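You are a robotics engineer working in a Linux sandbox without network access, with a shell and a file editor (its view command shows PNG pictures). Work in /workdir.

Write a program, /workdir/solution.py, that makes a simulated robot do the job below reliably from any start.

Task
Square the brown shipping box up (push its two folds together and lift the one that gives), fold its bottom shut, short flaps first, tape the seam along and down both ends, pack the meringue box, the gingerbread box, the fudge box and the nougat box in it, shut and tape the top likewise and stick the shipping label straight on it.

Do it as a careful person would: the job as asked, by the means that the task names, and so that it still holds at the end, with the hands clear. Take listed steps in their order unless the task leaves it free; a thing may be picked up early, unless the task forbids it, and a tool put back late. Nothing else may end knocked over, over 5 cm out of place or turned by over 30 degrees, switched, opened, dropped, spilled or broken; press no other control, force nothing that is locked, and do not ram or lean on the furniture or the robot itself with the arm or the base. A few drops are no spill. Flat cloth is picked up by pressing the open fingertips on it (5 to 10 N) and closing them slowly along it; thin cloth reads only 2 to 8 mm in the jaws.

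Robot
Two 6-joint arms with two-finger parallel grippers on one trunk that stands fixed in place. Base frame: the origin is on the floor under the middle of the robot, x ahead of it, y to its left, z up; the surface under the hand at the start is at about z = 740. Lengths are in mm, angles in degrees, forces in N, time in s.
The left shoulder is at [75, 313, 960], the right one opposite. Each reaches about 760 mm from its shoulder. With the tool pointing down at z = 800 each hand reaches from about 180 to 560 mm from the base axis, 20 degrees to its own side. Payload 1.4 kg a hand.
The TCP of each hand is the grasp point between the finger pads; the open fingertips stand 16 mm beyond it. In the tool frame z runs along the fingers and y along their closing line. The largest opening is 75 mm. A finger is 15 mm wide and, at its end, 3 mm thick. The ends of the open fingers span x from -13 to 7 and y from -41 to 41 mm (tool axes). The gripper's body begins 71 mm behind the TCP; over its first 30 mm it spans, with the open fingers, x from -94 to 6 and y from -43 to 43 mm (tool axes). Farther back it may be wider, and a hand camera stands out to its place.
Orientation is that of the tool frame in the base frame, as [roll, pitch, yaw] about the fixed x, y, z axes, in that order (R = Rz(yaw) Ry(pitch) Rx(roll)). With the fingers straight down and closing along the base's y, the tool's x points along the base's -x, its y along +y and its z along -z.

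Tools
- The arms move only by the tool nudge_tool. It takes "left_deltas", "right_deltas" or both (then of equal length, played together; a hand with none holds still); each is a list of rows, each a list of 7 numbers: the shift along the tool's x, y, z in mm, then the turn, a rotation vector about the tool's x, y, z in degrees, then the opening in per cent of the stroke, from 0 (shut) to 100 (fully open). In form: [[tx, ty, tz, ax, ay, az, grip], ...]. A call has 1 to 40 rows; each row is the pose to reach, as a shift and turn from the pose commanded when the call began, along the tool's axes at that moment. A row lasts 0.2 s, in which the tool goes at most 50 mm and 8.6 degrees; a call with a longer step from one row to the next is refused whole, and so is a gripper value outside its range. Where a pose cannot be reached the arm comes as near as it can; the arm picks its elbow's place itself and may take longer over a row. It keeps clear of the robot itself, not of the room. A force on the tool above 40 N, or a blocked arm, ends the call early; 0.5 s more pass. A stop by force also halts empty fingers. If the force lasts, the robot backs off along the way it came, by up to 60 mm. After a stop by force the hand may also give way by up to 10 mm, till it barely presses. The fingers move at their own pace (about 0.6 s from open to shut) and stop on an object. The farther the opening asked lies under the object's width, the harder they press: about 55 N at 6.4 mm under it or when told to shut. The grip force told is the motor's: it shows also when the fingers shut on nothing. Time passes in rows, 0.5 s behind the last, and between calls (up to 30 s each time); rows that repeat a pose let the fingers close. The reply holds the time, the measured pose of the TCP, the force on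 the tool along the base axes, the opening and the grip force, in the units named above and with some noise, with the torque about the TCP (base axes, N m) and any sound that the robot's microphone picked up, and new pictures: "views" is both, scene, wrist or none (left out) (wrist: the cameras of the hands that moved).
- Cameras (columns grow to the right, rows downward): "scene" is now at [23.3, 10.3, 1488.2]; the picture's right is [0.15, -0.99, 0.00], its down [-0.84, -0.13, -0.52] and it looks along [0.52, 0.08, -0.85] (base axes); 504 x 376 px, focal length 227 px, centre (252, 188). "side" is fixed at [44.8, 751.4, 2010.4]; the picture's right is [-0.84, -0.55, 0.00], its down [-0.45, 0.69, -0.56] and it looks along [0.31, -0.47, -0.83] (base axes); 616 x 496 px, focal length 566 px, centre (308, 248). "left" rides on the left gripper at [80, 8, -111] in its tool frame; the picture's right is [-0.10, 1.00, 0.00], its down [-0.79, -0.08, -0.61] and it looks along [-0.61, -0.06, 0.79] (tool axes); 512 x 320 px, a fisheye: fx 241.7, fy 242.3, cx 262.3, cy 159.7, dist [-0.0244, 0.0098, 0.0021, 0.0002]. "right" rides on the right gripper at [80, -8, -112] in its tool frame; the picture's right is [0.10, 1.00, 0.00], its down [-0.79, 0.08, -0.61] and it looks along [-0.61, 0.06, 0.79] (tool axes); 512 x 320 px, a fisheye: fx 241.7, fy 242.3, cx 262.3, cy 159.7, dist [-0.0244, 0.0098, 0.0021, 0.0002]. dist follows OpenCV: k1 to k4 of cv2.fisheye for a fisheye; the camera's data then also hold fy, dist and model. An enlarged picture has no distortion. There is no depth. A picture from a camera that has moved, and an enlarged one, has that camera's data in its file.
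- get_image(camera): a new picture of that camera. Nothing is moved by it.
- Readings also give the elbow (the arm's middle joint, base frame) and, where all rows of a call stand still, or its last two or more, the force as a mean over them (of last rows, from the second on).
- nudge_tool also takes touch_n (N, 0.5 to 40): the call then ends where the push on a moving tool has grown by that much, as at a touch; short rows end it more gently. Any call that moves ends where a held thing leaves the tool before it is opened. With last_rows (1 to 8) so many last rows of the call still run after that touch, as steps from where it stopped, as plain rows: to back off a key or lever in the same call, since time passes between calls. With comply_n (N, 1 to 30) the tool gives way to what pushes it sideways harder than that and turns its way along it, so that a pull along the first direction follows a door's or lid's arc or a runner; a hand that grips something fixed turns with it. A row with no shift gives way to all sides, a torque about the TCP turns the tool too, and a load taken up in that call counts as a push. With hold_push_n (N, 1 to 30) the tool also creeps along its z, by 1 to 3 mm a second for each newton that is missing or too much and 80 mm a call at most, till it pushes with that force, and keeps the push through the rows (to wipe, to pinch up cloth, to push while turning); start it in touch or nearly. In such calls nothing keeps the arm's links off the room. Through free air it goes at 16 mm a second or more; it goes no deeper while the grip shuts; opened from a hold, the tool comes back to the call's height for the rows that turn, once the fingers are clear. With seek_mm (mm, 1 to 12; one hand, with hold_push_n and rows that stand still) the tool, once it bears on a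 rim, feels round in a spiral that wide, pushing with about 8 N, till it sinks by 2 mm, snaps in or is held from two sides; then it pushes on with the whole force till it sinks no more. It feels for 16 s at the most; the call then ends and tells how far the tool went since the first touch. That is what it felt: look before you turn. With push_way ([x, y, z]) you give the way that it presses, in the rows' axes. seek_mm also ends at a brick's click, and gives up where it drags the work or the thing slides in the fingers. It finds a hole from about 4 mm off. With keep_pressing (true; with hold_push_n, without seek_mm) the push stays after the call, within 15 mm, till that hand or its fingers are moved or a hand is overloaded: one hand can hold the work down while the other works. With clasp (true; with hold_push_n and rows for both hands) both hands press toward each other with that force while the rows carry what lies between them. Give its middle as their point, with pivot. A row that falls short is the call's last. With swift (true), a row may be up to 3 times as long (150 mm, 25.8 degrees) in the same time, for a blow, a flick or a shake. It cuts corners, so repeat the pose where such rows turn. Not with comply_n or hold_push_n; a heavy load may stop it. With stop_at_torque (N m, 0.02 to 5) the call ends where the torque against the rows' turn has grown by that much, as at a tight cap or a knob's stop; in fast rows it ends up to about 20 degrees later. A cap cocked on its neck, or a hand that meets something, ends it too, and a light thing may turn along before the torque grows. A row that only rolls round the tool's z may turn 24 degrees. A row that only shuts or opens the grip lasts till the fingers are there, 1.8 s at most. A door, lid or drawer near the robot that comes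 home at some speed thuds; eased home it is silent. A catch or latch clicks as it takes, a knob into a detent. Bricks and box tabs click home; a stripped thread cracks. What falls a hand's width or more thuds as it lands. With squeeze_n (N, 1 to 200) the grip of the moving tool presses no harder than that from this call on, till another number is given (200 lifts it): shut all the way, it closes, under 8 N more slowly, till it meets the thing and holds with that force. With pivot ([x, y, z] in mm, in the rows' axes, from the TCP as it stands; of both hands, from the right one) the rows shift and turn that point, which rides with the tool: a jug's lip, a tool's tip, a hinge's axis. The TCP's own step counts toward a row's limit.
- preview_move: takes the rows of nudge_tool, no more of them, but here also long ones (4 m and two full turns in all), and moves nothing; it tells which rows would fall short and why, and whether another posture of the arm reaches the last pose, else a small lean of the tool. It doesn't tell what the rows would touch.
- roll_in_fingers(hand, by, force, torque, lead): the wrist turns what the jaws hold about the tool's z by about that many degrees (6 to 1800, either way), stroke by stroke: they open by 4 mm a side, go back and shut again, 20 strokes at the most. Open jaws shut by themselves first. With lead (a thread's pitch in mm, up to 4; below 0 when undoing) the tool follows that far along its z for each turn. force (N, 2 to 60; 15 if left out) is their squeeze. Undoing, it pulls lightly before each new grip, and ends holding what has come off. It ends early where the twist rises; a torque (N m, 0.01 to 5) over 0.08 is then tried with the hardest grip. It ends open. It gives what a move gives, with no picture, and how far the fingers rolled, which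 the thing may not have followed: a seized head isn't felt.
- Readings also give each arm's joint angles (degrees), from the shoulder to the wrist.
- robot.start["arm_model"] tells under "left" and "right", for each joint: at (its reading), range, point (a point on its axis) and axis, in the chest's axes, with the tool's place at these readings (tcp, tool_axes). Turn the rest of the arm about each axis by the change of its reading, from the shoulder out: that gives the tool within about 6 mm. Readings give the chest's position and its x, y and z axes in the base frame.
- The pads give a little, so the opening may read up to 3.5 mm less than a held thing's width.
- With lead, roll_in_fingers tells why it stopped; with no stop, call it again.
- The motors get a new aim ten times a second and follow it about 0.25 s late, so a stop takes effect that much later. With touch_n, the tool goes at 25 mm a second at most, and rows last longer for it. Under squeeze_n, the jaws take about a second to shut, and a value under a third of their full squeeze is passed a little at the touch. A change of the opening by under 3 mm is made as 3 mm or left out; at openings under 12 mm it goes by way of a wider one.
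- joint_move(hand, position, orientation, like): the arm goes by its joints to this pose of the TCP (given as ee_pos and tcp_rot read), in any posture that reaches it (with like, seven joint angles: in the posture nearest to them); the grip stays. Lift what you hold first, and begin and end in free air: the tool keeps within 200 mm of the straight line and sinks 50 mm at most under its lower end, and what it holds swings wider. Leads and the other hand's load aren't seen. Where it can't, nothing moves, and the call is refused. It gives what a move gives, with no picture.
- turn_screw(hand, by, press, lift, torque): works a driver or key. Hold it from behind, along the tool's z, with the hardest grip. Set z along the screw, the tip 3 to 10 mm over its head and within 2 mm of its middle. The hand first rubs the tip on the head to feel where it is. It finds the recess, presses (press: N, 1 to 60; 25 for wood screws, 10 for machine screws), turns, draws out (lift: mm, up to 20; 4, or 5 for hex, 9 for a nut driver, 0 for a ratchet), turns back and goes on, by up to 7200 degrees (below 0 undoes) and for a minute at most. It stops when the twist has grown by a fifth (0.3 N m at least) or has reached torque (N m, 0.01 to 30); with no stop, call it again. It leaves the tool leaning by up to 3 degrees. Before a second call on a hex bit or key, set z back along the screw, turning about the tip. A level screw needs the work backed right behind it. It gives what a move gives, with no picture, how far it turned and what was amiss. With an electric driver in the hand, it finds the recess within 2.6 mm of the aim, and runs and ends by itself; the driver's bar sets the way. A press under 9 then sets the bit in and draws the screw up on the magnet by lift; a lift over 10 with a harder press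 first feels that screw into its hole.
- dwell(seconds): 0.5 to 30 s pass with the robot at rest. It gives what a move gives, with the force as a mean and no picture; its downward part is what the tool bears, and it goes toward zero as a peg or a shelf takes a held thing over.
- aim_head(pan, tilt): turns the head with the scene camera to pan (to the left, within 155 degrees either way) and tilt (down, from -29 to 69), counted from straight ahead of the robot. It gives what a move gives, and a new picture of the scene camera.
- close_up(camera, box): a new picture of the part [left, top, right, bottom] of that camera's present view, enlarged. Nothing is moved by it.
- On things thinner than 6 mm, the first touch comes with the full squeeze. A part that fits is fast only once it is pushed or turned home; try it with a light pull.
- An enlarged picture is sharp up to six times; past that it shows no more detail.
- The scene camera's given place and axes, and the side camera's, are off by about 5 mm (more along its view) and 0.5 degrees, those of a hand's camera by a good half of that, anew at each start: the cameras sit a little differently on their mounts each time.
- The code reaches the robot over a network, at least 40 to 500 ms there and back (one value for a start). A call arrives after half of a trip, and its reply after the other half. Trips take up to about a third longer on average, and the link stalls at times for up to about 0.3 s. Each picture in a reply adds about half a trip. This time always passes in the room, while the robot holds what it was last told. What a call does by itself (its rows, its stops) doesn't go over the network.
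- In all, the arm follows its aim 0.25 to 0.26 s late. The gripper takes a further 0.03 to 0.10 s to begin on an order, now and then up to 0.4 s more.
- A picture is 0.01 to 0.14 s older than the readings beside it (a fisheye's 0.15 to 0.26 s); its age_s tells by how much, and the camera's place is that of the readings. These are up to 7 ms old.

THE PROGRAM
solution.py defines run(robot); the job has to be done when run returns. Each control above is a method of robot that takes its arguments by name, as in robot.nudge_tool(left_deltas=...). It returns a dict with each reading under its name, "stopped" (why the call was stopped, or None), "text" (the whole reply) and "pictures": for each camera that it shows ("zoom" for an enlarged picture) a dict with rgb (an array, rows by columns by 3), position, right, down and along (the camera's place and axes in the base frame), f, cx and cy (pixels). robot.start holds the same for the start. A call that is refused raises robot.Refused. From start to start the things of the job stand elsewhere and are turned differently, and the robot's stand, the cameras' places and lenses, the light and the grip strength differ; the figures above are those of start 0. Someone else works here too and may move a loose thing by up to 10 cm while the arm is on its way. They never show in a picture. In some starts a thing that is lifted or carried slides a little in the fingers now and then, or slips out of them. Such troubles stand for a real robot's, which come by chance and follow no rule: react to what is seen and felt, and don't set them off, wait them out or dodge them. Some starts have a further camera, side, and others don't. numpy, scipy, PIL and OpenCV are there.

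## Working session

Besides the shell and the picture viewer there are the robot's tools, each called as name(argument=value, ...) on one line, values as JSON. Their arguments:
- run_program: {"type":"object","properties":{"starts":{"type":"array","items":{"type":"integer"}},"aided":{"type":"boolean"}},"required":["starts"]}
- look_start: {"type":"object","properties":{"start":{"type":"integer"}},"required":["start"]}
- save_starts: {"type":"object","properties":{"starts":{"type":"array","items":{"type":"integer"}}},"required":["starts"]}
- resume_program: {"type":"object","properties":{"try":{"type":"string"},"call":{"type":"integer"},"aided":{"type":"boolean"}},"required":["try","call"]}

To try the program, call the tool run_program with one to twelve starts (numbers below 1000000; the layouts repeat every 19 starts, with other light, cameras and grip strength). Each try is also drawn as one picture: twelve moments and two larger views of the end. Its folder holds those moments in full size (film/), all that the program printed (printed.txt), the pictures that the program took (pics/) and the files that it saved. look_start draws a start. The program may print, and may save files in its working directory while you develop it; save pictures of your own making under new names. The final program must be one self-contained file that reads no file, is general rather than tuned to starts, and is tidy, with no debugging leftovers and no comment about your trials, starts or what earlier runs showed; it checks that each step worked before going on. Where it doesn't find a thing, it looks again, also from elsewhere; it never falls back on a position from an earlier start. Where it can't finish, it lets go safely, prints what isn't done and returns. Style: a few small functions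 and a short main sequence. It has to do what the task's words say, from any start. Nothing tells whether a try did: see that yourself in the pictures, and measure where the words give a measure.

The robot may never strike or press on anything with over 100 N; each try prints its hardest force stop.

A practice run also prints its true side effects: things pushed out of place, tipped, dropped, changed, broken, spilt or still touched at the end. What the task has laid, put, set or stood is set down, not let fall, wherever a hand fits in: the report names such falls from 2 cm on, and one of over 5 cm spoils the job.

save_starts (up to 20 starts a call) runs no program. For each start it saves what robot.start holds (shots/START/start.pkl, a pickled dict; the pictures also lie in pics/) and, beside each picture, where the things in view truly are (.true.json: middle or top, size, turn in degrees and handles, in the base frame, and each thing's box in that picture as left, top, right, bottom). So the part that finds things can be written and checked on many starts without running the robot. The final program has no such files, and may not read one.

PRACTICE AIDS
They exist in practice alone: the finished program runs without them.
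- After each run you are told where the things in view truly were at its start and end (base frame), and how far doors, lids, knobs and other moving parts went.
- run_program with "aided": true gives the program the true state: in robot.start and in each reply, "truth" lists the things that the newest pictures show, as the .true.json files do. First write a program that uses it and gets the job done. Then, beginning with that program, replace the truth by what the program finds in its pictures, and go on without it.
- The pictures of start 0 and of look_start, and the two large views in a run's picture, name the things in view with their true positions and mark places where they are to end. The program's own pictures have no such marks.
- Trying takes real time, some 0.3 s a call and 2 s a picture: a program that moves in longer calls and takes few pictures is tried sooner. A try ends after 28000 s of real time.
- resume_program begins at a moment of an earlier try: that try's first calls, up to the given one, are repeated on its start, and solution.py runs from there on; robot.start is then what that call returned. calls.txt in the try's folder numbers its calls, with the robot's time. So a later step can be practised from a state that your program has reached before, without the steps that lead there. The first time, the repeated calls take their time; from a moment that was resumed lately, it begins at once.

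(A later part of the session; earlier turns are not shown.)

```bash
cd /workdir; cat src/e_square.py src/f_clasp.py src/g_flaps.py src/m_main.py exp/dev.py mk.sh l.sh m.sh
```

```text
# ---------------------------------------------------------------- squaring up

SKEWS = (3, 90, 84, 96, 72, 56, 40, 24, 10)


def prise(rig, bench):
    """Spread the fingers in the slot between two flaps and lift, so that the folds leave their dead centre."""
    def pose(y, z, way=None):
        _, along, pitch = way or chosen
        return bench @ hand((along, y, z), pitch=pitch - max(z - 20, 0) / 20)

    def feel(y, top):
        rig.move({side: pose(y, top + 10)}, 40)
        rig.settle(side)
        rig.move({side: pose(y, top - 13)}, 30)
        rig.rest()
        tip = at(inv(bench), rig.pose(side)[:3, 3])
        log("feel", y, tip)
        return tip[1:]

    chosen = easiest([(side, along, pitch) for pitch in (87, 80, 73) for along in (-68, 64) for side in HANDS],
                     lambda way: rig.trouble(way[0], [pose(SLOT, z, way) for z in (0, 160)], rig.around(BOX), 0))
    side, drift = chosen[0], 0
    rig.grip({side: 0})
    rig.travel({side: pose(SLOT - 16, 110)})
    rig.move({side: pose(SLOT - 16, 40)})
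    confirm(rig, BOX)
    _, top = feel(SLOT - 16, 12)
    rig.move({side: pose(SLOT - 16, top + 10)}, 40)
    for aimed in SLOT + np.array([0, 2, -2, 4, -4, 1, -1, 6, -6]):
        y, z = feel(aimed - drift, top)
        if z < top - 4.5:
            break
        rig.move({side: pose(aimed - drift, top + 10)}, 40)
        drift += 0.7 * (y - aimed)
    check(z < top - 4.5, "the fingers find no slot in the flat box")
    rig.move({side: pose(y, z + 2)})
    rig.grip({side: 14})
    rig.move({side: [pose(y, 50), pose(y + 5, 100)]}, 50)
    rig.rest(6)
    dev(rig, "lifted!")
    rig.grip({side: 0})
    for z in range(110, 190, 10):
        dev(rig, "z%d %.1f %.1f" % (z, rig.opening(side), rig.last[side + "_gripper_force"]))
        if rig.last[side + "_gripper_force"] > 10:
            break
        rig.move({side: pose(y + 5, z)}, 50)
        rig.rest(3)
    log("prised at", z)
    rig.move({side: pose(y + 60, 170)})
    rig.park()


def erect(rig, bench, first):
    """Push the folds together, lift the right one and take it past square, since the card springs back."""
    def slide(skew):
        return 2 * SHORT * (cos(min(first, 85)) - cos(min(skew, 85)))

    def stop(skew, way=None):
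        along, pitch = way or stopping
        tip = (along, FOLD + 2 - slide(skew), np.interp(skew, (15, 30), (-3, 8)))
        return bench @ hand(tip, pitch=pitch, lean=-np.interp(skew, (20, 85, 115), (0, 33, 53)))

    def fork(skew, way=None):
        along, pitch, lean = way or forking
        fold = np.array([along, -SLOT - slide(skew) - 2 * SHORT * cos(skew), 2 * SHORT * sin(skew) + 2 * CARD])
        behind = np.interp(skew, (3, 90, 120, 150), (2, 3, 11, 24))
        return bench @ hand(fold - (0, behind, 15), pitch=pitch, lean=lean) @ shift(y=7.5 / sin(lean))

    left, others = bench[:3, 1], rig.around(BOX)
    ways = [(along, pitch) for pitch in (85, 78, 70, 92, 62, 54) for along in (-15, 10, -38, 35)]
    stopping = easiest(ways, lambda way: rig.trouble(
        "left", [frame(5 * left) @ stop(first, way), stop(55, way), stop(115, way)], others, 0))
    forking = easiest([(*way, lean) for lean in (22, 14) for way in ways], lambda way: rig.trouble(
        "right", [frame(-5 * left) @ fork(first, way), fork(90, way), fork(138, way)], others, 15 / sin(way[2])))
    beside = {"left": frame(8 * left) @ stop(first), "right": frame(-8 * left) @ fork(first)}
    rig.grip({"left": 0, "right": 15 / sin(forking[2])})
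    rig.travel({side: shift(z=110) @ T for side, T in beside.items()})
    rig.move({side: shift(z=30) @ T for side, T in beside.items()})
    confirm(rig, BOX)
    rig.settle(*HANDS)
    rig.move({side: shift(z=-3) @ T for side, T in beside.items()}, 40)
    rig.rest()
    rig.move({"left": stop(first), "right": fork(first)}, push={"left": -4 * left - 2 * Z, "right": 4 * left})
    dev(rig, "squeeze!")
    for skew in (skew for skew in (12, 25, 40, 55, 70, 85, 100, 115) if skew > first):
        ahead, down = np.interp(skew, (100, 115), (4, 3)), np.interp(skew, (12, 70, 100, 115), (0, 2, 4, 6))
        rig.move({"left": stop(skew), "right": fork(skew)}, 60, {"left": -ahead * left, "right": ahead * left - down * Z})
        dev(rig, "th%d" % skew)
        if skew == 25:
            check(find_lying(rig, (25, 15, 4))[1] > 4, "the folds don't give")
    rig.move({"right": fork(115)}, push={"right": left - 7 * Z})
    rig.ease({"left": [stop(115) @ shift(z=-10), shift(z=20) @ stop(115) @ shift(z=-60)]}, 100)
    rig.remember(BOX, bench @ shift(y=-slide(90)), lying(115))
    rig.park("left")
    for skew, down in ((125, 5), (140, 3)):
        rig.move({"right": fork(skew)}, 60, {"right": 0.5 * left - down * Z})
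    rig.rest(22)
    dev(rig, "held!")
    rig.ease({"right": [fork(125), fork(110), fork(95), frame(40 * Z - 40 * left) @ fork(90)]})
    rig.remember(BOX, rig.places[BOX], lying(90))
    rig.park()


def square_up(rig):
    bench, skew = find_lying(rig, SKEWS)
    if skew < 10:
        prise(rig, bench)
        bench, skew = find_lying(rig, (7, 3, 11))
    if skew < 80:
        erect(rig, bench, skew if skew > 20 else 3)
        check(find_lying(rig, SKEWS)[1] > 80, "the box doesn't stay square")

# ---------------------------------------------------------------- turning the box

def upend(rig, hold, half, landing, sweep, roll):
    """Clasp the box between shut tips off its middle and lift it, so that it swings round under them.

    hold and landing are frames midway between the tips, which are half apart from them along y;
    sweep is how far the box's corners lie from there, and roll how far it rolls on over the edge that lands first.
    """
    def tips(T, tilt, gap=0):
        return {side: T @ shift(y=way * (half + CARD + 2 + gap)) @ turn(Y, tilt) @ hand((0, 0, 0), -45 * way, 0)
                for side, way in WAYS.items()}

    def carry(T, tilt, force, speed, height=None):
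        T = T if height is None else shift(z=TABLE + height - T[2, 3]) @ T
        rig.move(tips(T, tilt), speed, {side: -way * force * T[:3, 1] for side, way in WAYS.items()})

    first = easiest((45, 55, 35, 65), lambda tilt: max(
        rig.trouble(side, [T], rig.around(BOX), 0) for side, T in tips(hold, tilt, 20).items()))
    rig.grip(dict.fromkeys(HANDS, 0))
    rig.travel({side: shift(z=70) @ T for side, T in tips(hold, first, 35).items()})
    confirm(rig, BOX)
    rig.move(tips(hold, first, 20), 100)
    rig.settle(*HANDS)
    carry(hold, first, 0, 40)
    carry(hold, first, 7, 40)
    dev(rig, "clasp")
    above = landing @ shift(-roll)
    carry(between(hold, above, 0.3), 45, 7, 40, sweep - 25)
    dev(rig, "lift!")
    carry(between(hold, above, 0.6), 45, 7, 25, sweep + 12)
    rig.rest(2)
    carry(above, 72, 6, 40, sweep + 12)
    dev(rig, "turned!")
    carry(between(above, landing, 0.2), 72, 6, 30, sweep - 3)
    carry(landing, 72, 6, 30, sweep - 3 - roll / 3)
    dev(rig, "lower")
    carry(shift(z=-6) @ landing, 72, 5, 30)
    dev(rig, "down")
    carry(shift(z=-3) @ landing, 72, 0, 60)
    rig.move(tips(landing, 72, 25), 60)
    rig.move({side: shift(z=70) @ T for side, T in tips(landing, 60, 60).items()})


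def stand_up(rig):
    """Stand the squared box on its top flaps."""
    bench, skew = find_lying(rig, (90, 84, 96))
    spot = station(rig, *FOLDING)
    spot[2, 3] = TABLE + BRIM
    upend(rig, bench @ shift(-33, SHORT * (1 - cos(skew)), SHORT + CARD), LONG, spot @ shift(z=33), 185, 20)
    rig.remember(BOX, spot, box_shape(STANDING), [box_room()])
    rig.park()
    find_box(rig, OPEN, OPEN)


def turn_over(rig):
    """Turn the box end over end, from its open flaps onto its taped bottom."""
    seat, _ = find_box(rig, SHUT, OPEN)
    spot, across = station(rig, TAPING[0] - 25, TAPING[1]) @ shift(z=LID - BRIM), turn(Z, -90)
    upend(rig, seat @ across @ shift(-25, 0, -37), SHORT, spot @ across @ shift(25, 0, 39), 167, 75)
    rig.remember(BOX, spot @ shift(y=-25), box_shape(STANDING), [box_room()])
    rig.park()
    find_box(rig, OPEN, SHUT)

# ---------------------------------------------------------------- the flaps

FAR, NEAR, UPRIGHT = (2, 84, 22), (0, 84, 22), (0, 25, 62)   # pinches: the wall, how far left of its middle, how steep


def pinching(seat, pinch, angle=0, out=0, above=0):
    """The left hand on a long flap that is folded by this angle."""
    wall, along, pitch = pinch
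    return seat @ STANDING @ flap_frame(wall, angle) @ hand(((wall - 1) * (along + out), 0, 52 + above), 90 * wall, pitch)


def take_flap(rig, seat, pinch, angle):
    rig.grip({"left": 36})
    rig.travel({"left": pinching(seat, pinch, angle, 15, 55)})
    rig.settle("left")
    rig.move({"left": pinching(seat, pinch, angle)}, 50)
    rig.settle("left")
    rig.grip({"left": 0})
    dev(rig, "pinch %.1f" % rig.opening("left"))
    check(1.2 < rig.opening("left") < 7, "the fingers missed the flap")


def bend(rig, seat, pinch, first):
    """Take a long flap and roll it in as far as the arm allows; returns that angle."""
    take_flap(rig, seat, pinch, first)
    angle = next((a for a in range(78, 54, -4) if rig.arms["left"].strain(pinching(seat, pinch, a)) < 9), 54)
    rig.move({"left": [pinching(seat, pinch, a) for a in np.linspace(first, angle, 6)]}, 60, {"left": -5 * Z})
    dev(rig, "bent %d" % angle)
    return angle


def leave_flap(rig, seat, pinch, angle):
    rig.ease({"left": pinching(seat, pinch, angle)})
    rig.grip({"left": 26})
    off = pinching(seat, pinch, angle, 32, 12) if pinch != UPRIGHT else pinching(seat, pinch, angle, 10, 25)
    rig.move({"left": [off, shift(z=55) @ pinching(seat, pinch, angle / 2, 35, 20)]}, 100)


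def drag(rig, seat, spot, pinch, angle):
    """Drag the box to a spot by its pinched flap, and let go."""
    rig.ease({"left": [shift(z=8) @ pinching(between(seat, spot, t), pinch, angle) for t in np.linspace(0, 1, 5)]}, 50)
    rig.reach({"left": pinching(spot, pinch, angle)}, most=4)
    dev(rig, "moved!")
    leave_flap(rig, spot, pinch, angle)
    rig.remember(BOX, spot, rig.shapes[BOX], [box_room()])
    rig.park()


def bring_box(rig, place, upper, lower, flaps=(0, 2)):
    """Find the box, and drag it to a station unless it is there; returns its seat and its flaps' angles."""
    for _ in range(3):
        seat, upper = find_box(rig, upper, lower, flaps)
        spot, angle = station(rig, *place), upper[0]
        if angle > 75 or (np.abs((spot - seat)[:2, 3]) < (18, 28)).all() and apart(seat, spot)[1] < 7:
            return seat, upper
        pinch = NEAR if angle > 25 else UPRIGHT
        take_flap(rig, seat, pinch, angle)
        drag(rig, seat, spot, pinch, angle)
    raise Miss("the box can't be brought to its place")


def fold_short(rig, lower):
    """Fold both short flaps together, so that their pushes cancel, and hold them far in till the creases set."""
    def hands(angle, gap=0):
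        return {side: seat @ hand(at(STANDING @ flap_frame(wall, angle), (0, -CARD - gap, 58)), 0, pitch, lean=lean)
                for side, wall, pitch, lean in (("left", 3, 68, -26), ("right", 1, 60, 26))}

    seat, upper = bring_box(rig, FOLDING, OPEN, lower, range(4))
    first = max(min(upper[1::2]), 0)
    rig.grip(dict.fromkeys(HANDS, 0))
    rig.travel({side: shift(z=55) @ T for side, T in hands(first, 18).items()})
    confirm(rig, BOX)
    rig.move(hands(first, 18), 100)
    rig.settle(*HANDS)
    rig.move(hands(first), 40)
    angles = [first] + [a for a in (10, 20, 30, 45, 60, 75, 90, 105, 120, 132, 136) if a > first]
    for before, angle in zip(angles, angles[1:]):
        swivels = {side: turn(way * seat[:3, 0], angle - before) for side, way in WAYS.items()}
        rig.move(hands(angle), 40, {side: at(swivels[side], rig.arms[side].firmer(9)) for side in HANDS})
        if angle in (30, 90, 120): dev(rig, "f%d" % angle)
    rig.rest(15)
    dev(rig, "held!")
    rig.ease(hands(96), 40)
    rig.move({side: frame(way * 60 * seat[:3, 1] + 130 * Z) @ rig.goal(side) for side, way in WAYS.items()})
    rig.park()
    check(min(find_box(rig, TUCKED, lower, (1, 3))[1][1::2]) > 68, "the short flaps don't stay in")


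def fold_long(rig, lower):
    """Crease both long flaps and drag the box to where it is taped. The short flaps would jam them, so they are kept down."""
    def presser(angle, gap=0):
        return seat @ hand(at(STANDING @ flap_frame(2, angle), (-10, -CARD - gap, 63)), 0, 55)

    seat, upper = bring_box(rig, FOLDING, TUCKED, lower)
    holder, angle = seat @ hand((-22, 0, DEEP - 4), 0, 60), upper[2]
    rig.grip({"right": 75})
    if angle < 28:
        rig.travel({"right": shift(z=25) @ holder @ shift(z=-100)})
        confirm(rig, BOX)
        rig.move({"right": shift(z=10) @ holder @ shift(z=-40)})
        rig.settle("right")
        rig.reach({"right": holder})
        dev(rig, "hold")
        angle = bend(rig, seat, FAR, angle)
        rig.ease({"right": [shift(z=45) @ holder @ shift(z=-25), shift(z=20) @ presser(angle)]}, 120)
        rig.settle("right")
        rig.move({"right": presser(angle)}, 40)
        rig.move({"right": presser(angle), "left": pinching(seat, FAR, angle)}, push={"right": -7 * Z, "left": FREE})
        leave_flap(rig, seat, FAR, angle)
    else:
        rig.travel({"right": shift(z=60) @ presser(angle)})
        rig.move({"right": presser(angle)}, 40)
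    rig.move({"right": presser(90)}, 40, {"right": -8 * Z})
    dev(rig, "flat!")
    angle = bend(rig, seat, NEAR, upper[0])
    rig.ease({"right": [presser(70), presser(52, 5), presser(52, 5) @ shift(z=-80)]})
    dev(rig, "rightoff")
    rig.rest(8)
    drag(rig, seat, station(rig, *TAPING), NEAR, 0.6 * angle)
    check(min(find_box(rig, CREASED, lower, (0, 2))[1]) > 28, "the long flaps don't stay in")

# ---------------------------------------------------------------- the job

def look_round(rig):
    """Park the arms, learn the head's height over the table from the flat box, and find the things."""
    for side in HANDS:
        rig.anchor(side)
    rig.swing(dict.fromkeys(HANDS, PARKED))
    rig.camera = rig.note(rig.robot.aim_head(pan=0, tilt=55))["pictures"]["scene"]
    bench, _ = find_lying(rig, (3,))
    shape = lying(2)
    seen, _ = locate(Edges(rig.look(bench[:3, 3], 165)), shape.lines, bench, (12, 12, 18, 1, 1, 1), shape.solids, rig.blocks())
    rig.camera_error = shift(z=TABLE - seen[2, 3]) @ rig.camera_error
    log("camera z", TABLE - seen[2, 3])
    for name in SHAPES:
        find(rig, name)


def closing(end, lower):
    return [(f"fold the {end}'s short flaps", fold_short, lower), (f"fold the {end}'s long flaps", fold_long, lower),
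            (f"tape the {end}", tape, lower), ("put the tape gun back", put_gun)]


STEPS = [("find the things", look_round), *((f"calibrate the {side} arm", calibrate, side) for side in HANDS),
         ("square the box up", square_up), ("stand it bottom up", stand_up), *closing("bottom", OPEN),
         ("turn the box over", turn_over), *((f"pack the {name}", pack, name) for name in SWEETS),
         *closing("top", SHUT), ("stick the label on", stick_label)]


def attempt(rig, step, *arguments):
    """Try a step up to four times, with the hands drawn back in between; returns what went wrong last, if it failed."""
    trouble = None
    for _ in range(4):
        try:
            if trouble:
                rig.withdraw()
            step(rig, *arguments)
            return None
        except (Miss, rig.robot.Refused) as miss:
            log("MISS", step.__name__, miss)
            trouble = str(miss)
    return trouble


def run(robot):
    rig = Rig(robot)
    for i, (name, step, *arguments) in enumerate(STEPS):
        trouble = attempt(rig, step, *arguments)
        if trouble:
            attempt(rig, Rig.withdraw)
            if GUN in (arm.thing for arm in rig.arms.values()):
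                attempt(rig, put_gun)
            print(f"Stopped, because {trouble}. Not done:", "; ".join(name for name, *_ in STEPS[i:]))
            return

# ---- dev helpers
import pickle,os,time as _time
np.set_printoptions(precision=1,suppress=True,linewidth=200)
LOG=open('log.txt','w');ALL=set();CUR=[''];NOPIC=[False]
def log(*a): print(*a,file=LOG,flush=True)
def things(r): return {t['name'].replace('brown shipping box','').strip():t for t in r.get('truth',[])}
class Counted:
    def __init__(s,robot,n=0): s._r,s.n,s.start,s.Refused=robot,n,robot.start,robot.Refused
    def __getattr__(s,k):
        f=getattr(s._r,k)
        def g(**a):
            s.n+=1;r=f(**a)
            for l in r['text'].splitlines():
                if 'heard' in l and 'rip' not in l: log('  #%d'%s.n,l)
            return r
        return g
def dev(g,tag,P=None,rad=240):
    if NOPIC[0] or not('!' in tag or CUR[0] in ALL): return
    if P is None: P=g.places[BOX][:3,3]*(1,1,0)+(0,0,850)
    p=g.side or g.camera;P=np.array(P,float);size=np.array(p['rgb'].shape[1::-1])
    half=np.minimum(size/size[1]*rad*scale(p,P),size/2).astype(int);m=np.clip(project(p,P),half,size-half).astype(int)
    r=g.robot.close_up(camera='side' if g.side else 'scene',box=np.r_[m-half,m+half].tolist())
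    os.makedirs('s',exist_ok=True);im=r['pictures']['zoom']['rgb'][:,:,::-1].copy()
    cv2.putText(im,'%d %s'%(g.robot.n,tag),(4,22),0,.7,(0,255,255),2);cv2.imwrite('s/%04d.png'%g.robot.n,im)
    t=things(r)
    log('#%d'%g.robot.n,tag,'|',' '.join(f"{''.join(w[0] for w in k.split())}={v['now']:.0f}" for k,v in sorted(t.items()) if 'now' in v and abs(v['now'])>1.6),'| in',t.get('inside',{}).get('top'),t.get('inside',{}).get('yaw'),'| tips',g.pose('left')[:3,3],g.pose('right')[:3,3])
def save(g,name):
    os.makedirs('ck',exist_ok=True)
    pickle.dump(({n:(dict((k,tuple(s)) for k,s in v.items()) if n=='shapes' else v) for n,v in vars(g).items() if n not in('robot','arms')},{h:vars(a) for h,a in g.arms.items()},g.robot.n),open(f'ck/{name}.pkl','wb'))
def load(robot,path):
    G,A,n=pickle.load(open(path,'rb'))
    g=Rig.__new__(Rig);vars(g).update(G);g.robot=Counted(robot,n);g.arms={};g.shapes={k:Shape(*s) for k,s in g.shapes.items()}
    for h in A: g.arms[h]=Arm.__new__(Arm);vars(g.arms[h]).update(A[h])
    return g
UN=[0]
def unreach(*a):
    UN[0]+=1
    if UN[0]<4 or UN[0]%20==0: log('UNREACH',UN[0],*a)
_attempt,_Rig,_steps=attempt,Rig.__init__,list(STEPS)
def attempt(g,step,*a):
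    i=next((i for i,s in enumerate(_steps) if s[1:]==(step,*a) and i>getattr(g,'done',-1)),None);CUR[0]=step.__name__;UN[0]=0
    if i is not None: save(g,'%02d'%i)
    log('==',i,step.__name__,'call',g.robot.n,'t=%.0f'%g.last['time'],_time.strftime('%H:%M'))
    r=_attempt(g,step,*a)
    if i is not None: g.done=i
    if i==len(_steps)-1 and not r: log('ALL DONE t=%.0f'%g.last['time'],_time.strftime('%H:%M'))
    return r
_withdraw=Rig.withdraw
def withdraw(g): dev(g,'miss!');_withdraw(g)
Rig.withdraw=withdraw
_run=run
def run(robot):
    global STEPS
    if RESUME:
        g=load(robot,'/workdir/runs/%s/ck/%02d.pkl'%RESUME);STEPS=_steps[RESUME[1]:LAST+1];Rig.__init__=lambda s,r:vars(s).update(vars(g))
    else:
        STEPS=_steps[:LAST+1];robot=Counted(robot)
        def init(s,r): _Rig(s,r);s.side=r.start['pictures'].get('side')
        Rig.__init__=init
    _run(robot)
RESUME,LAST=None,99
#!/bin/bash
# mk.sh ['python lines'] : dev build
cd /workdir; cat src/[a-y]_*.py exp/dev.py > solution.py; echo "$1" >> solution.py; python3 -m py_compile solution.py
#!/bin/bash
# l.sh RUN [grep-pattern] : condensed log
cd /workdir; for d in runs/$1*; do echo "### $d"; grep -E "${2:-^==|MISS|STOP|UNREACH|heard|DONE|route}" $d/log.txt | cut -c1-${W:-200}; tail -n 6 $d/printed.txt | cut -c1-200; done
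#!/bin/bash
# m.sh RUN from to [cols height]: montage of dev shots between two call numbers
cd /workdir; d=$(ls -d runs/$1* | head -1); python3 tools/mont.py view/a.png ${4:-5} ${5:-300} $(for f in $d/s/*.png; do n=$((10#$(basename $f .png))); [ $n -ge $2 -a $n -le $3 ] && echo $f; done)
```

```bash
cd /workdir; cat src/h_gun.py src/i_tape.py src/j_pack.py src/k_label.py
```

```text
# ---------------------------------------------------------------- the tape gun

GUN_BALLS = [(-48, 0, 0, 22), (-10, 0, 0, 22), (30, 0, 0, 22), (*ROLL, 60), (185, -10, 0, 36), (*ROLLER, 28)]
WIELD = hand((45, 0, -10), 0, 88, 180)                # the right hand's grasp for taping
VISE = turn(X, 180) @ hand((0, 0, -10), 0, 90, 180)   # the left hand's, from the other side
SWAP = aim((330, 0, 1130), -Y, X)                     # where the grasp is changed


def carrying(rig):
    """The right hand's grasp in which it reaches the gun's place on the table."""
    return easiest([hand((38, 0, -10), 0, pitch) for pitch in (72, 80, 62, 54)], lambda grasp: rig.trouble(
        "right", [shift(z=z) @ rig.places[GUN] @ grasp for z in (0, 110)], rig.around(GUN), 46))


def bear_gun(rig, side, grasp):
    check(17 < rig.opening(side) < 26, "the gun isn't in the fingers")
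    rig.arms[side].hold(GUN, grasp, GUN_BALLS, ((100, 8, 0), 5.3), ROLLER)


def see_gun(rig, side):
    """Look how the gun sits in a hand; returns its pose."""
    arm, shape = rig.arms[side], SHAPES[GUN]
    rig.rest()
    guess = rig.pose(side) @ inv(arm.grasp)
    gun, fit = locate(Edges(rig.look(*middle(guess, shape))), shape.lines, guess, (12, 3, 10, 0, 12, 2), shape.solids,
                      rig.blocks())
    log("see gun", side, (inv(guess) @ gun)[:3, 3], rotvec(inv(guess) @ gun), round(fit, 2))
    check(fit > 0.3, "the gun can't be made out in the hand")
    bear_gun(rig, side, inv(gun) @ rig.pose(side))
    return gun


def hand_over(rig, giver, grasp):
    """Let the other hand take the gun in the air."""
    taker = OTHER[giver]
    rig.travel({giver: SWAP @ rig.arms[giver].grasp})
    rig.settle(giver)
    T = see_gun(rig, giver) @ grasp
    rig.grip({taker: 52})
    rig.travel({taker: T @ shift(z=-65)})
    rig.settle(taker)
    rig.move({taker: T}, 50)
    rig.settle(taker)
    rig.grip({taker: 0})
    bear_gun(rig, taker, grasp)
    rig.arms[giver].hold()
    rig.ease({side: rig.goal(side) for side in HANDS})
    rig.grip({giver: 52})
    rig.move({giver: rig.goal(giver) @ shift(z=-65)}, 80)


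def lift_gun(rig):
    gun = find(rig, GUN)
    grasp = carrying(rig)
    T = gun @ grasp
    rig.grip({"right": 46})
    rig.travel({"right": shift(z=110) @ T})
    confirm(rig, GUN, "right")
    rig.move({"right": shift(z=45) @ T})
    rig.settle("right")
    rig.move({"right": T}, 50)
    rig.settle("right")
    rig.grip({"right": 0})
    bear_gun(rig, "right", grasp)
    rig.ease({"right": [shift(z=20) @ T, shift(-15, 0, 120) @ T]})


def hold_gun(rig, grasp):
    """Get the gun into the right hand in this grasp, with the left hand for a vise."""
    left, right = (rig.arms[side] for side in HANDS)
    if GUN not in (left.thing, right.thing):
        lift_gun(rig)
    for _ in range(3):
        if right.thing == GUN:
            rig.travel({"right": SWAP @ right.grasp})
            see_gun(rig, "right")
            far, angle = apart(right.grasp, grasp)
            if far < 14 and angle < 9:
                return rig.park("left")
            hand_over(rig, "right", VISE)
        hand_over(rig, "left", grasp)
    raise Miss("the gun doesn't sit right in the hand")


def put_gun(rig):
    """Lay the gun back in its place."""
    home, arm = rig.places[GUN], rig.arms["right"]
    hold_gun(rig, carrying(rig))
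    T = home @ arm.grasp
    rig.travel({"right": shift(z=110) @ T})
    rig.move({"right": shift(z=22) @ T}, 100)
    rig.settle("right")
    rig.move({"right": T}, 25)
    arm.hold()
    rig.ease({"right": T})
    rig.rest()
    rig.grip({"right": 46})
    rig.move({"right": shift(z=90) @ T}, 100)
    rig.park()
    far, angle = apart(find(rig, GUN), home)
    rig.remember(GUN, home, SHAPES[GUN])
    check(far < 25 and angle < 15, "the gun doesn't lie in its place")

# ---------------------------------------------------------------- taping

# A seam frame lies on the middle of the seam: x toward the end nearer the robot, z up.
END, RIM = LONG + CARD, 12.0     # where the end walls are, and the roller's radius


def hold_shut(rig, seat):
    """Press both long flaps down with the left hand's two fingers."""
    holder = seat @ hand((0, 72, LID), -90, 45)
    aside = frame(-5 * seat[:3, 0])
    rig.grip({"left": 72})
    rig.travel({"left": aside @ shift(z=85) @ holder})
    confirm(rig, BOX)
    rig.settle("left")
    rig.move({"left": aside @ shift(z=45) @ holder}, 40)
    rig.move({"left": shift(z=20) @ holder}, 40, {"left": -10 * Z})
    rig.arms["left"].grip = 82
    rig.reach({"left": holder}, {"left": -15 * Z}, most=4)
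    height = at(inv(holder @ turn(Y, -135)), rig.pose("left")[:3, 3])[2]
    dev(rig, "shut! %.1f" % height)
    check(height < 12, "the long flaps don't go down")


def hold_down(rig, seat):
    """Press on the taped top with the left hand's tips, so that the box stays while its end is taped."""
    presser = seat @ hand((68, 15, LID + 2), -160, 45, -60)
    rig.grip({"left": 0})
    rig.travel({"left": shift(z=45) @ presser})
    rig.settle("left")
    rig.move({"left": presser}, 40)
    rig.reach({"left": presser}, {"left": -20 * Z}, most=4)


def let_go(rig, away):
    rig.ease({"left": [rig.goal("left"), shift(z=30) @ rig.goal("left") @ shift(z=-away)]})
    rig.park("left")


def run_tape(rig, seat, force):
    """Roll the tape up the far end, along the seam and down the near end, and cut it there."""
    seam, arm, wall = seat @ shift(z=LID) @ turn(Z, 90), rig.arms["right"], END + RIM

    def pose(s, z, slope):
        """The hand, with the roller at (s, z) and the handle rising at this slope behind it."""
        return seam @ aim((s, 0, z), Y, (-cos(slope), 0, -sin(slope))) @ frame(-ROLLER) @ arm.grasp

    def note(*a):
        log(a, at(inv(seam) @ rig.pose("right"), arm.point), "trim", seam[:3, :3].T @ arm.trim, rig.sounds.count("rip"), rig.sounds.count("snap"))

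    def bring(s, z, slope, ahead=0, down=0, within=2):
        rig.reach({"right": pose(s, z, slope)}, {"right": seam[:3, :3] @ (ahead, 0, -down)}, within=within)
        note(s, z, slope, ahead, down)

    def roll(s, z, slope, ahead=0, down=0):
        press = seam[:3, :3] @ (ahead, 0, -down)
        rig.move({"right": pose(s, z, slope)}, 30, {"right": press + arm.trim})
        arm.catch_up(press, 6)
        note(s, z, slope, ahead, down)

    rig.travel({"right": pose(-wall - 35, 10, 97)})
    hold_shut(rig, seat)
    bring(-wall - 14, -68, 97)
    bring(-wall - 1, -68, 97, within=4)
    rig.sounds = ""
    for z in (-68, -68, -57, -46, -35, -24, -13):
        roll(-wall, z, 97, force - 2)
    dev(rig, "wall1")
    check("rip" in rig.sounds, "the tape doesn't take")
    bring(-wall, -8, 97, 5, within=4)
    bring(-wall - 1, -6, 97, 0.01, within=4)
    bring(-wall - 2, 20, 97, within=3)
    bring(-99, 18, 97)
    for down in (2, 6, force):
        bring(-99, RIM, 97, 0, down)
    for s in range(-87, 107, 12):
        roll(s, RIM, np.interp(s, (-99, -20, 50, 100), (97, 72, 55, 47)), 0, force)
        if s == -15:
            dev(rig, "mid!")
            let_go(rig, 40)
        if s == 93:
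            hold_down(rig, seat)
    bring(106, RIM + 1, 47, 0, 0.01, within=4)
    bring(wall + 8, RIM + 2, 47, within=3)
    bring(wall + 6, -15, 47)
    for ahead in (2, 5, force - 2):
        bring(wall, -15, 47, -ahead)
    for z in (-27, -40, -53, -66):
        roll(wall, z, 47, 2 - force)
    dev(rig, "down!")
    for slope in (53, 59):
        bring(wall, -66, slope, -6, within=4)
    rig.ease({"right": [pose(wall + 30, -66, 60), pose(wall + 30, 40, 60)]}, 40)
    let_go(rig, 0)


def tape_gaps(rig, seat):
    """How many centimetres of the seam and of the near end show no tape."""
    picture, seam = rig.look(at(seat, 30 * Z), 150), seat @ shift(z=LID) @ turn(Z, 90)
    line = [(s, 0) for s in range(-100, 105, 10)] + [(END, z) for z in (-12, -22, -32)]
    tint = tints(picture, at(seam, [[(s, y, z) for y in (-12, -8, 8, 12, -44, -36, 36, 44)] for s, z in line]))
    orange = tint[..., 0] - tint[..., 1]
    contrast = orange[:, :4].mean(1) - orange[:, 4:].mean(1)
    log("tape", (100 * contrast).round())
    return np.sum(contrast < 0.07)


def tape(rig, lower):
    """Tape the upper end; where that leaves gaps, once more and harder."""
    seat, _ = bring_box(rig, TAPING, CREASED, lower)
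    for force in (11, 14):
        hold_gun(rig, WIELD)
        run_tape(rig, seat, force)
        rig.park()
        seat, _ = find_box(rig, SHUT, lower)
        if tape_gaps(rig, seat) < 2:
            return
    raise Miss("the tape has gaps")

# ---------------------------------------------------------------- packing

# Each hand packs two things side by side in the half of the box that is farther from it.
BERTHS = (("left", 29), ("left", -29), ("right", 29), ("right", -29))
FLOOR = 2 * CARD - LID                                # the height of the box's floor in its seat


def take_sweet(rig, name, side):
    """Pick a sweet box up by its long sides, with the hand slanting along it."""
    (length, width, height), _ = SWEETS[name]

    def grasp(pitch):
        return hand((length / 2 - 34, 0, max(height - 19, 12)), 0, pitch)

    ways = [(rig.places[name] @ turn(Z, way), pitch) for pitch in (57, 63, 51, 70, 45, 78, 39) for way in (0, 180)]
    place, pitch = easiest(ways, lambda way: rig.trouble(
        side, [shift(z=z) @ way[0] @ grasp(way[1]) for z in (0, 90)], rig.around(name), width + 24))
    T = place @ grasp(pitch)
    rig.grip({side: width + 24})
    rig.travel({side: shift(z=90) @ T})
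    confirm(rig, name, side)
    rig.move({side: shift(z=32) @ T})
    rig.settle(side)
    rig.move({side: T}, 50)
    rig.settle(side)
    rig.grip({side: 0}, squeeze=22)
    rig.rest()
    dev(rig, "grip %.1f" % rig.opening(side))
    check(abs(rig.opening(side) - width) < 6, f"the fingers missed the {name}")
    rig.arms[side].hold(name, grasp(pitch), [(x, 0, height / 2, 30) for x in (-28, 0, 28)])
    del rig.rooms[name]
    rig.move({side: shift(z=90) @ T}, 100)


def stow(rig, name, seat, side, row):
    """Set a held sweet box down in its berth; the slanting hand only just fits in."""
    (length, width, _), _ = SWEETS[name]
    base, arm = seat @ turn(Z, -90 * WAYS[side]), rig.arms[side]
    pitch = np.clip(-np.degrees(np.arcsin(arm.grasp[2, 2])), 53, 63)
    ends = at(hand((0, 0, 0), 0, pitch) @ inv(arm.grasp), [(-length / 2, 0, 0), (length / 2, 0, 0)])

    def pose(height, back=0, slant=0):
        T = base @ hand((68 - 1.1 * (pitch - 57) - back, row, height - ends[:, 2].min()), 0, pitch)
        return turn(np.cross(T[:3, 3] - arm.pivots[0], Z) * (1, 1, 0) / 450, slant, T[:3, 3]) @ T

    slant = easiest((0, 5, 10, 15, 20), lambda slant: arm.strain(pose(BRIM + 20, 20, slant)))
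    way = [pose(BRIM + 20, 20, slant), pose(BRIM - 45, 4, slant / 3), pose(BRIM - 110), pose(FLOOR + 12)]
    rig.travel({side: way[0]})
    confirm(rig, BOX)
    for T in way:
        rig.move({side: T}, 60)
        rig.settle(side)
        dev(rig, "in")
    rig.move({side: pose(FLOOR - 2)}, 25)
    rig.rest()
    high = rig.pose(side)[2, 3] - pose(FLOOR)[2, 3]
    dev(rig, "down! %.1f" % high)
    check(abs(rig.opening(side) - width) < 6 and high < 15, f"the {name} didn't get down to the box's floor")
    rig.grip({side: width + 9})
    arm.hold()
    rig.move({side: way[2::-1]}, 80)


def pack(rig, name):
    seat, _ = bring_box(rig, FOLDING, OPEN, SHUT)
    side = next((side for side in HANDS if rig.arms[side].thing == name), None)
    if not side:
        y = find(rig, name)[1, 3]
        side = max(rig.berths, key=lambda berth: WAYS[berth[0]] * y)[0]
        take_sweet(rig, name, side)
    berth = next(berth for berth in rig.berths if berth[0] == side)
    stow(rig, name, seat, *berth)
    rig.berths.remove(berth)
    rig.park()

# ---------------------------------------------------------------- the label

def take_label(rig, spot):
    """Pinch the label's free end at a slant, in a grasp that also suits its spot, and peel it off the feeder."""
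    def way(grasp):
        places = (-40, 35), (-35, -8), (0, -8), (0, 0), (3, 25), (10, 55), (-20, 100)
        return [label @ shift(x, 0, z) @ grasp for x, z in places]

    label = find(rig, LABEL)
    grasps = [hand((-41, 0, 12.5), 0, 30, roll) @ turn(Y, veer) for veer in (0, -15, 15, -30, 30) for roll in (-90, 90)]
    grasp = easiest(grasps, lambda grasp: rig.trouble("left", way(grasp) + [spot @ grasp], rig.around(LABEL, BOX), 42))
    above, before, under, on, *peeling = way(grasp)
    rig.grip({"left": 42})
    rig.travel({"left": above})
    rig.move({"left": before}, 80)
    confirm(rig, LABEL)
    rig.settle("left")
    rig.move({"left": under}, 30)
    rig.settle("left")
    rig.grip({"left": 14})
    rig.move({"left": on}, 30)
    rig.settle("left")
    rig.grip({"left": 0})
    dev(rig, "pinch! %.1f" % rig.opening("left"), label[:3, 3], 110)
    rig.arms["left"].hold(LABEL, grasp, [(x, 0, 0, 38) for x in (-19, 19)])
    rig.move({"left": peeling}, 30)
    rig.park()
    if label_shows(rig, label, 25)[1] > 0.75:
        rig.arms["left"].hold()
        raise Miss("the label stayed on the feeder")


def label_shows(rig, guess, spread):
    """Where a label lies near a guess, and how well its edges show."""
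    T, fit = locate(Edges(rig.look(guess[:3, 3], 110)), SHAPES[LABEL].lines, guess, (spread, spread, 0, 0, 0, 20))
    log("label", (inv(guess) @ T)[:3, 3], round(apart(T, guess)[1], 1), round(fit, 2))
    return T, fit


def lay_label(rig, label):
    """Lay the held label down, far end first, and press it on with the right hand's tips."""
    def held(x, z):
        return label @ shift(x, 0, z) @ grasp

    def dab(x):
        T = label @ hand((x, 0, 0), 60, 60)
        rig.ease({"right": [rig.goal("right"), shift(z=max(T[2, 3] + 16 - rig.goal("right")[2, 3], 0)) @ rig.goal("right")]})
        rig.move({"right": shift(z=14) @ T}, 80)
        rig.settle("right")
        rig.move({"right": T}, 30)
        rig.reach({"right": T}, {"right": -10 * Z})
        dev(rig, "dab", None, 110)

    grasp = rig.arms["left"].grasp
    rig.grip({"right": 0})
    rig.travel({"left": held(22, 100)})
    confirm(rig, BOX)
    for x, z in ((22, 62), (19, 50), (10, 30), (3, 12), (0, 2)):
        rig.move({"left": held(x, z)}, 30)
        rig.settle("left")
    dev(rig, "laid!", None, 130)
    rig.travel({"right": label @ hand((38, 0, 60), 60, 60)})
    dab(38)
    dab(5)
    rig.grip({"left": 13})
    rig.arms["left"].hold()
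    rig.move({"left": [held(-35, 4), held(-50, 70)]}, 30)
    rig.park("left")
    dab(-38)
    rig.ease({"right": [rig.goal("right"), shift(z=40) @ rig.goal("right")]})
    rig.park()


def stick_label(rig):
    """Stick the label on the left half of the top, along the seam."""
    middle_of_half = shift(SHORT / 2, 0, LID) @ turn(Z, -90)
    if rig.arms["left"].thing != LABEL:
        take_label(rig, rig.places[BOX] @ middle_of_half)
    lay_label(rig, find_box(rig, SHUT, SHUT)[0] @ middle_of_half)
    aimed = find_box(rig, SHUT, SHUT)[0] @ middle_of_half
    label, fit = label_shows(rig, aimed, 25)
    check(fit > 0.6 and apart(label, aimed)[1] < 8, "the label doesn't lie straight on the box")
```

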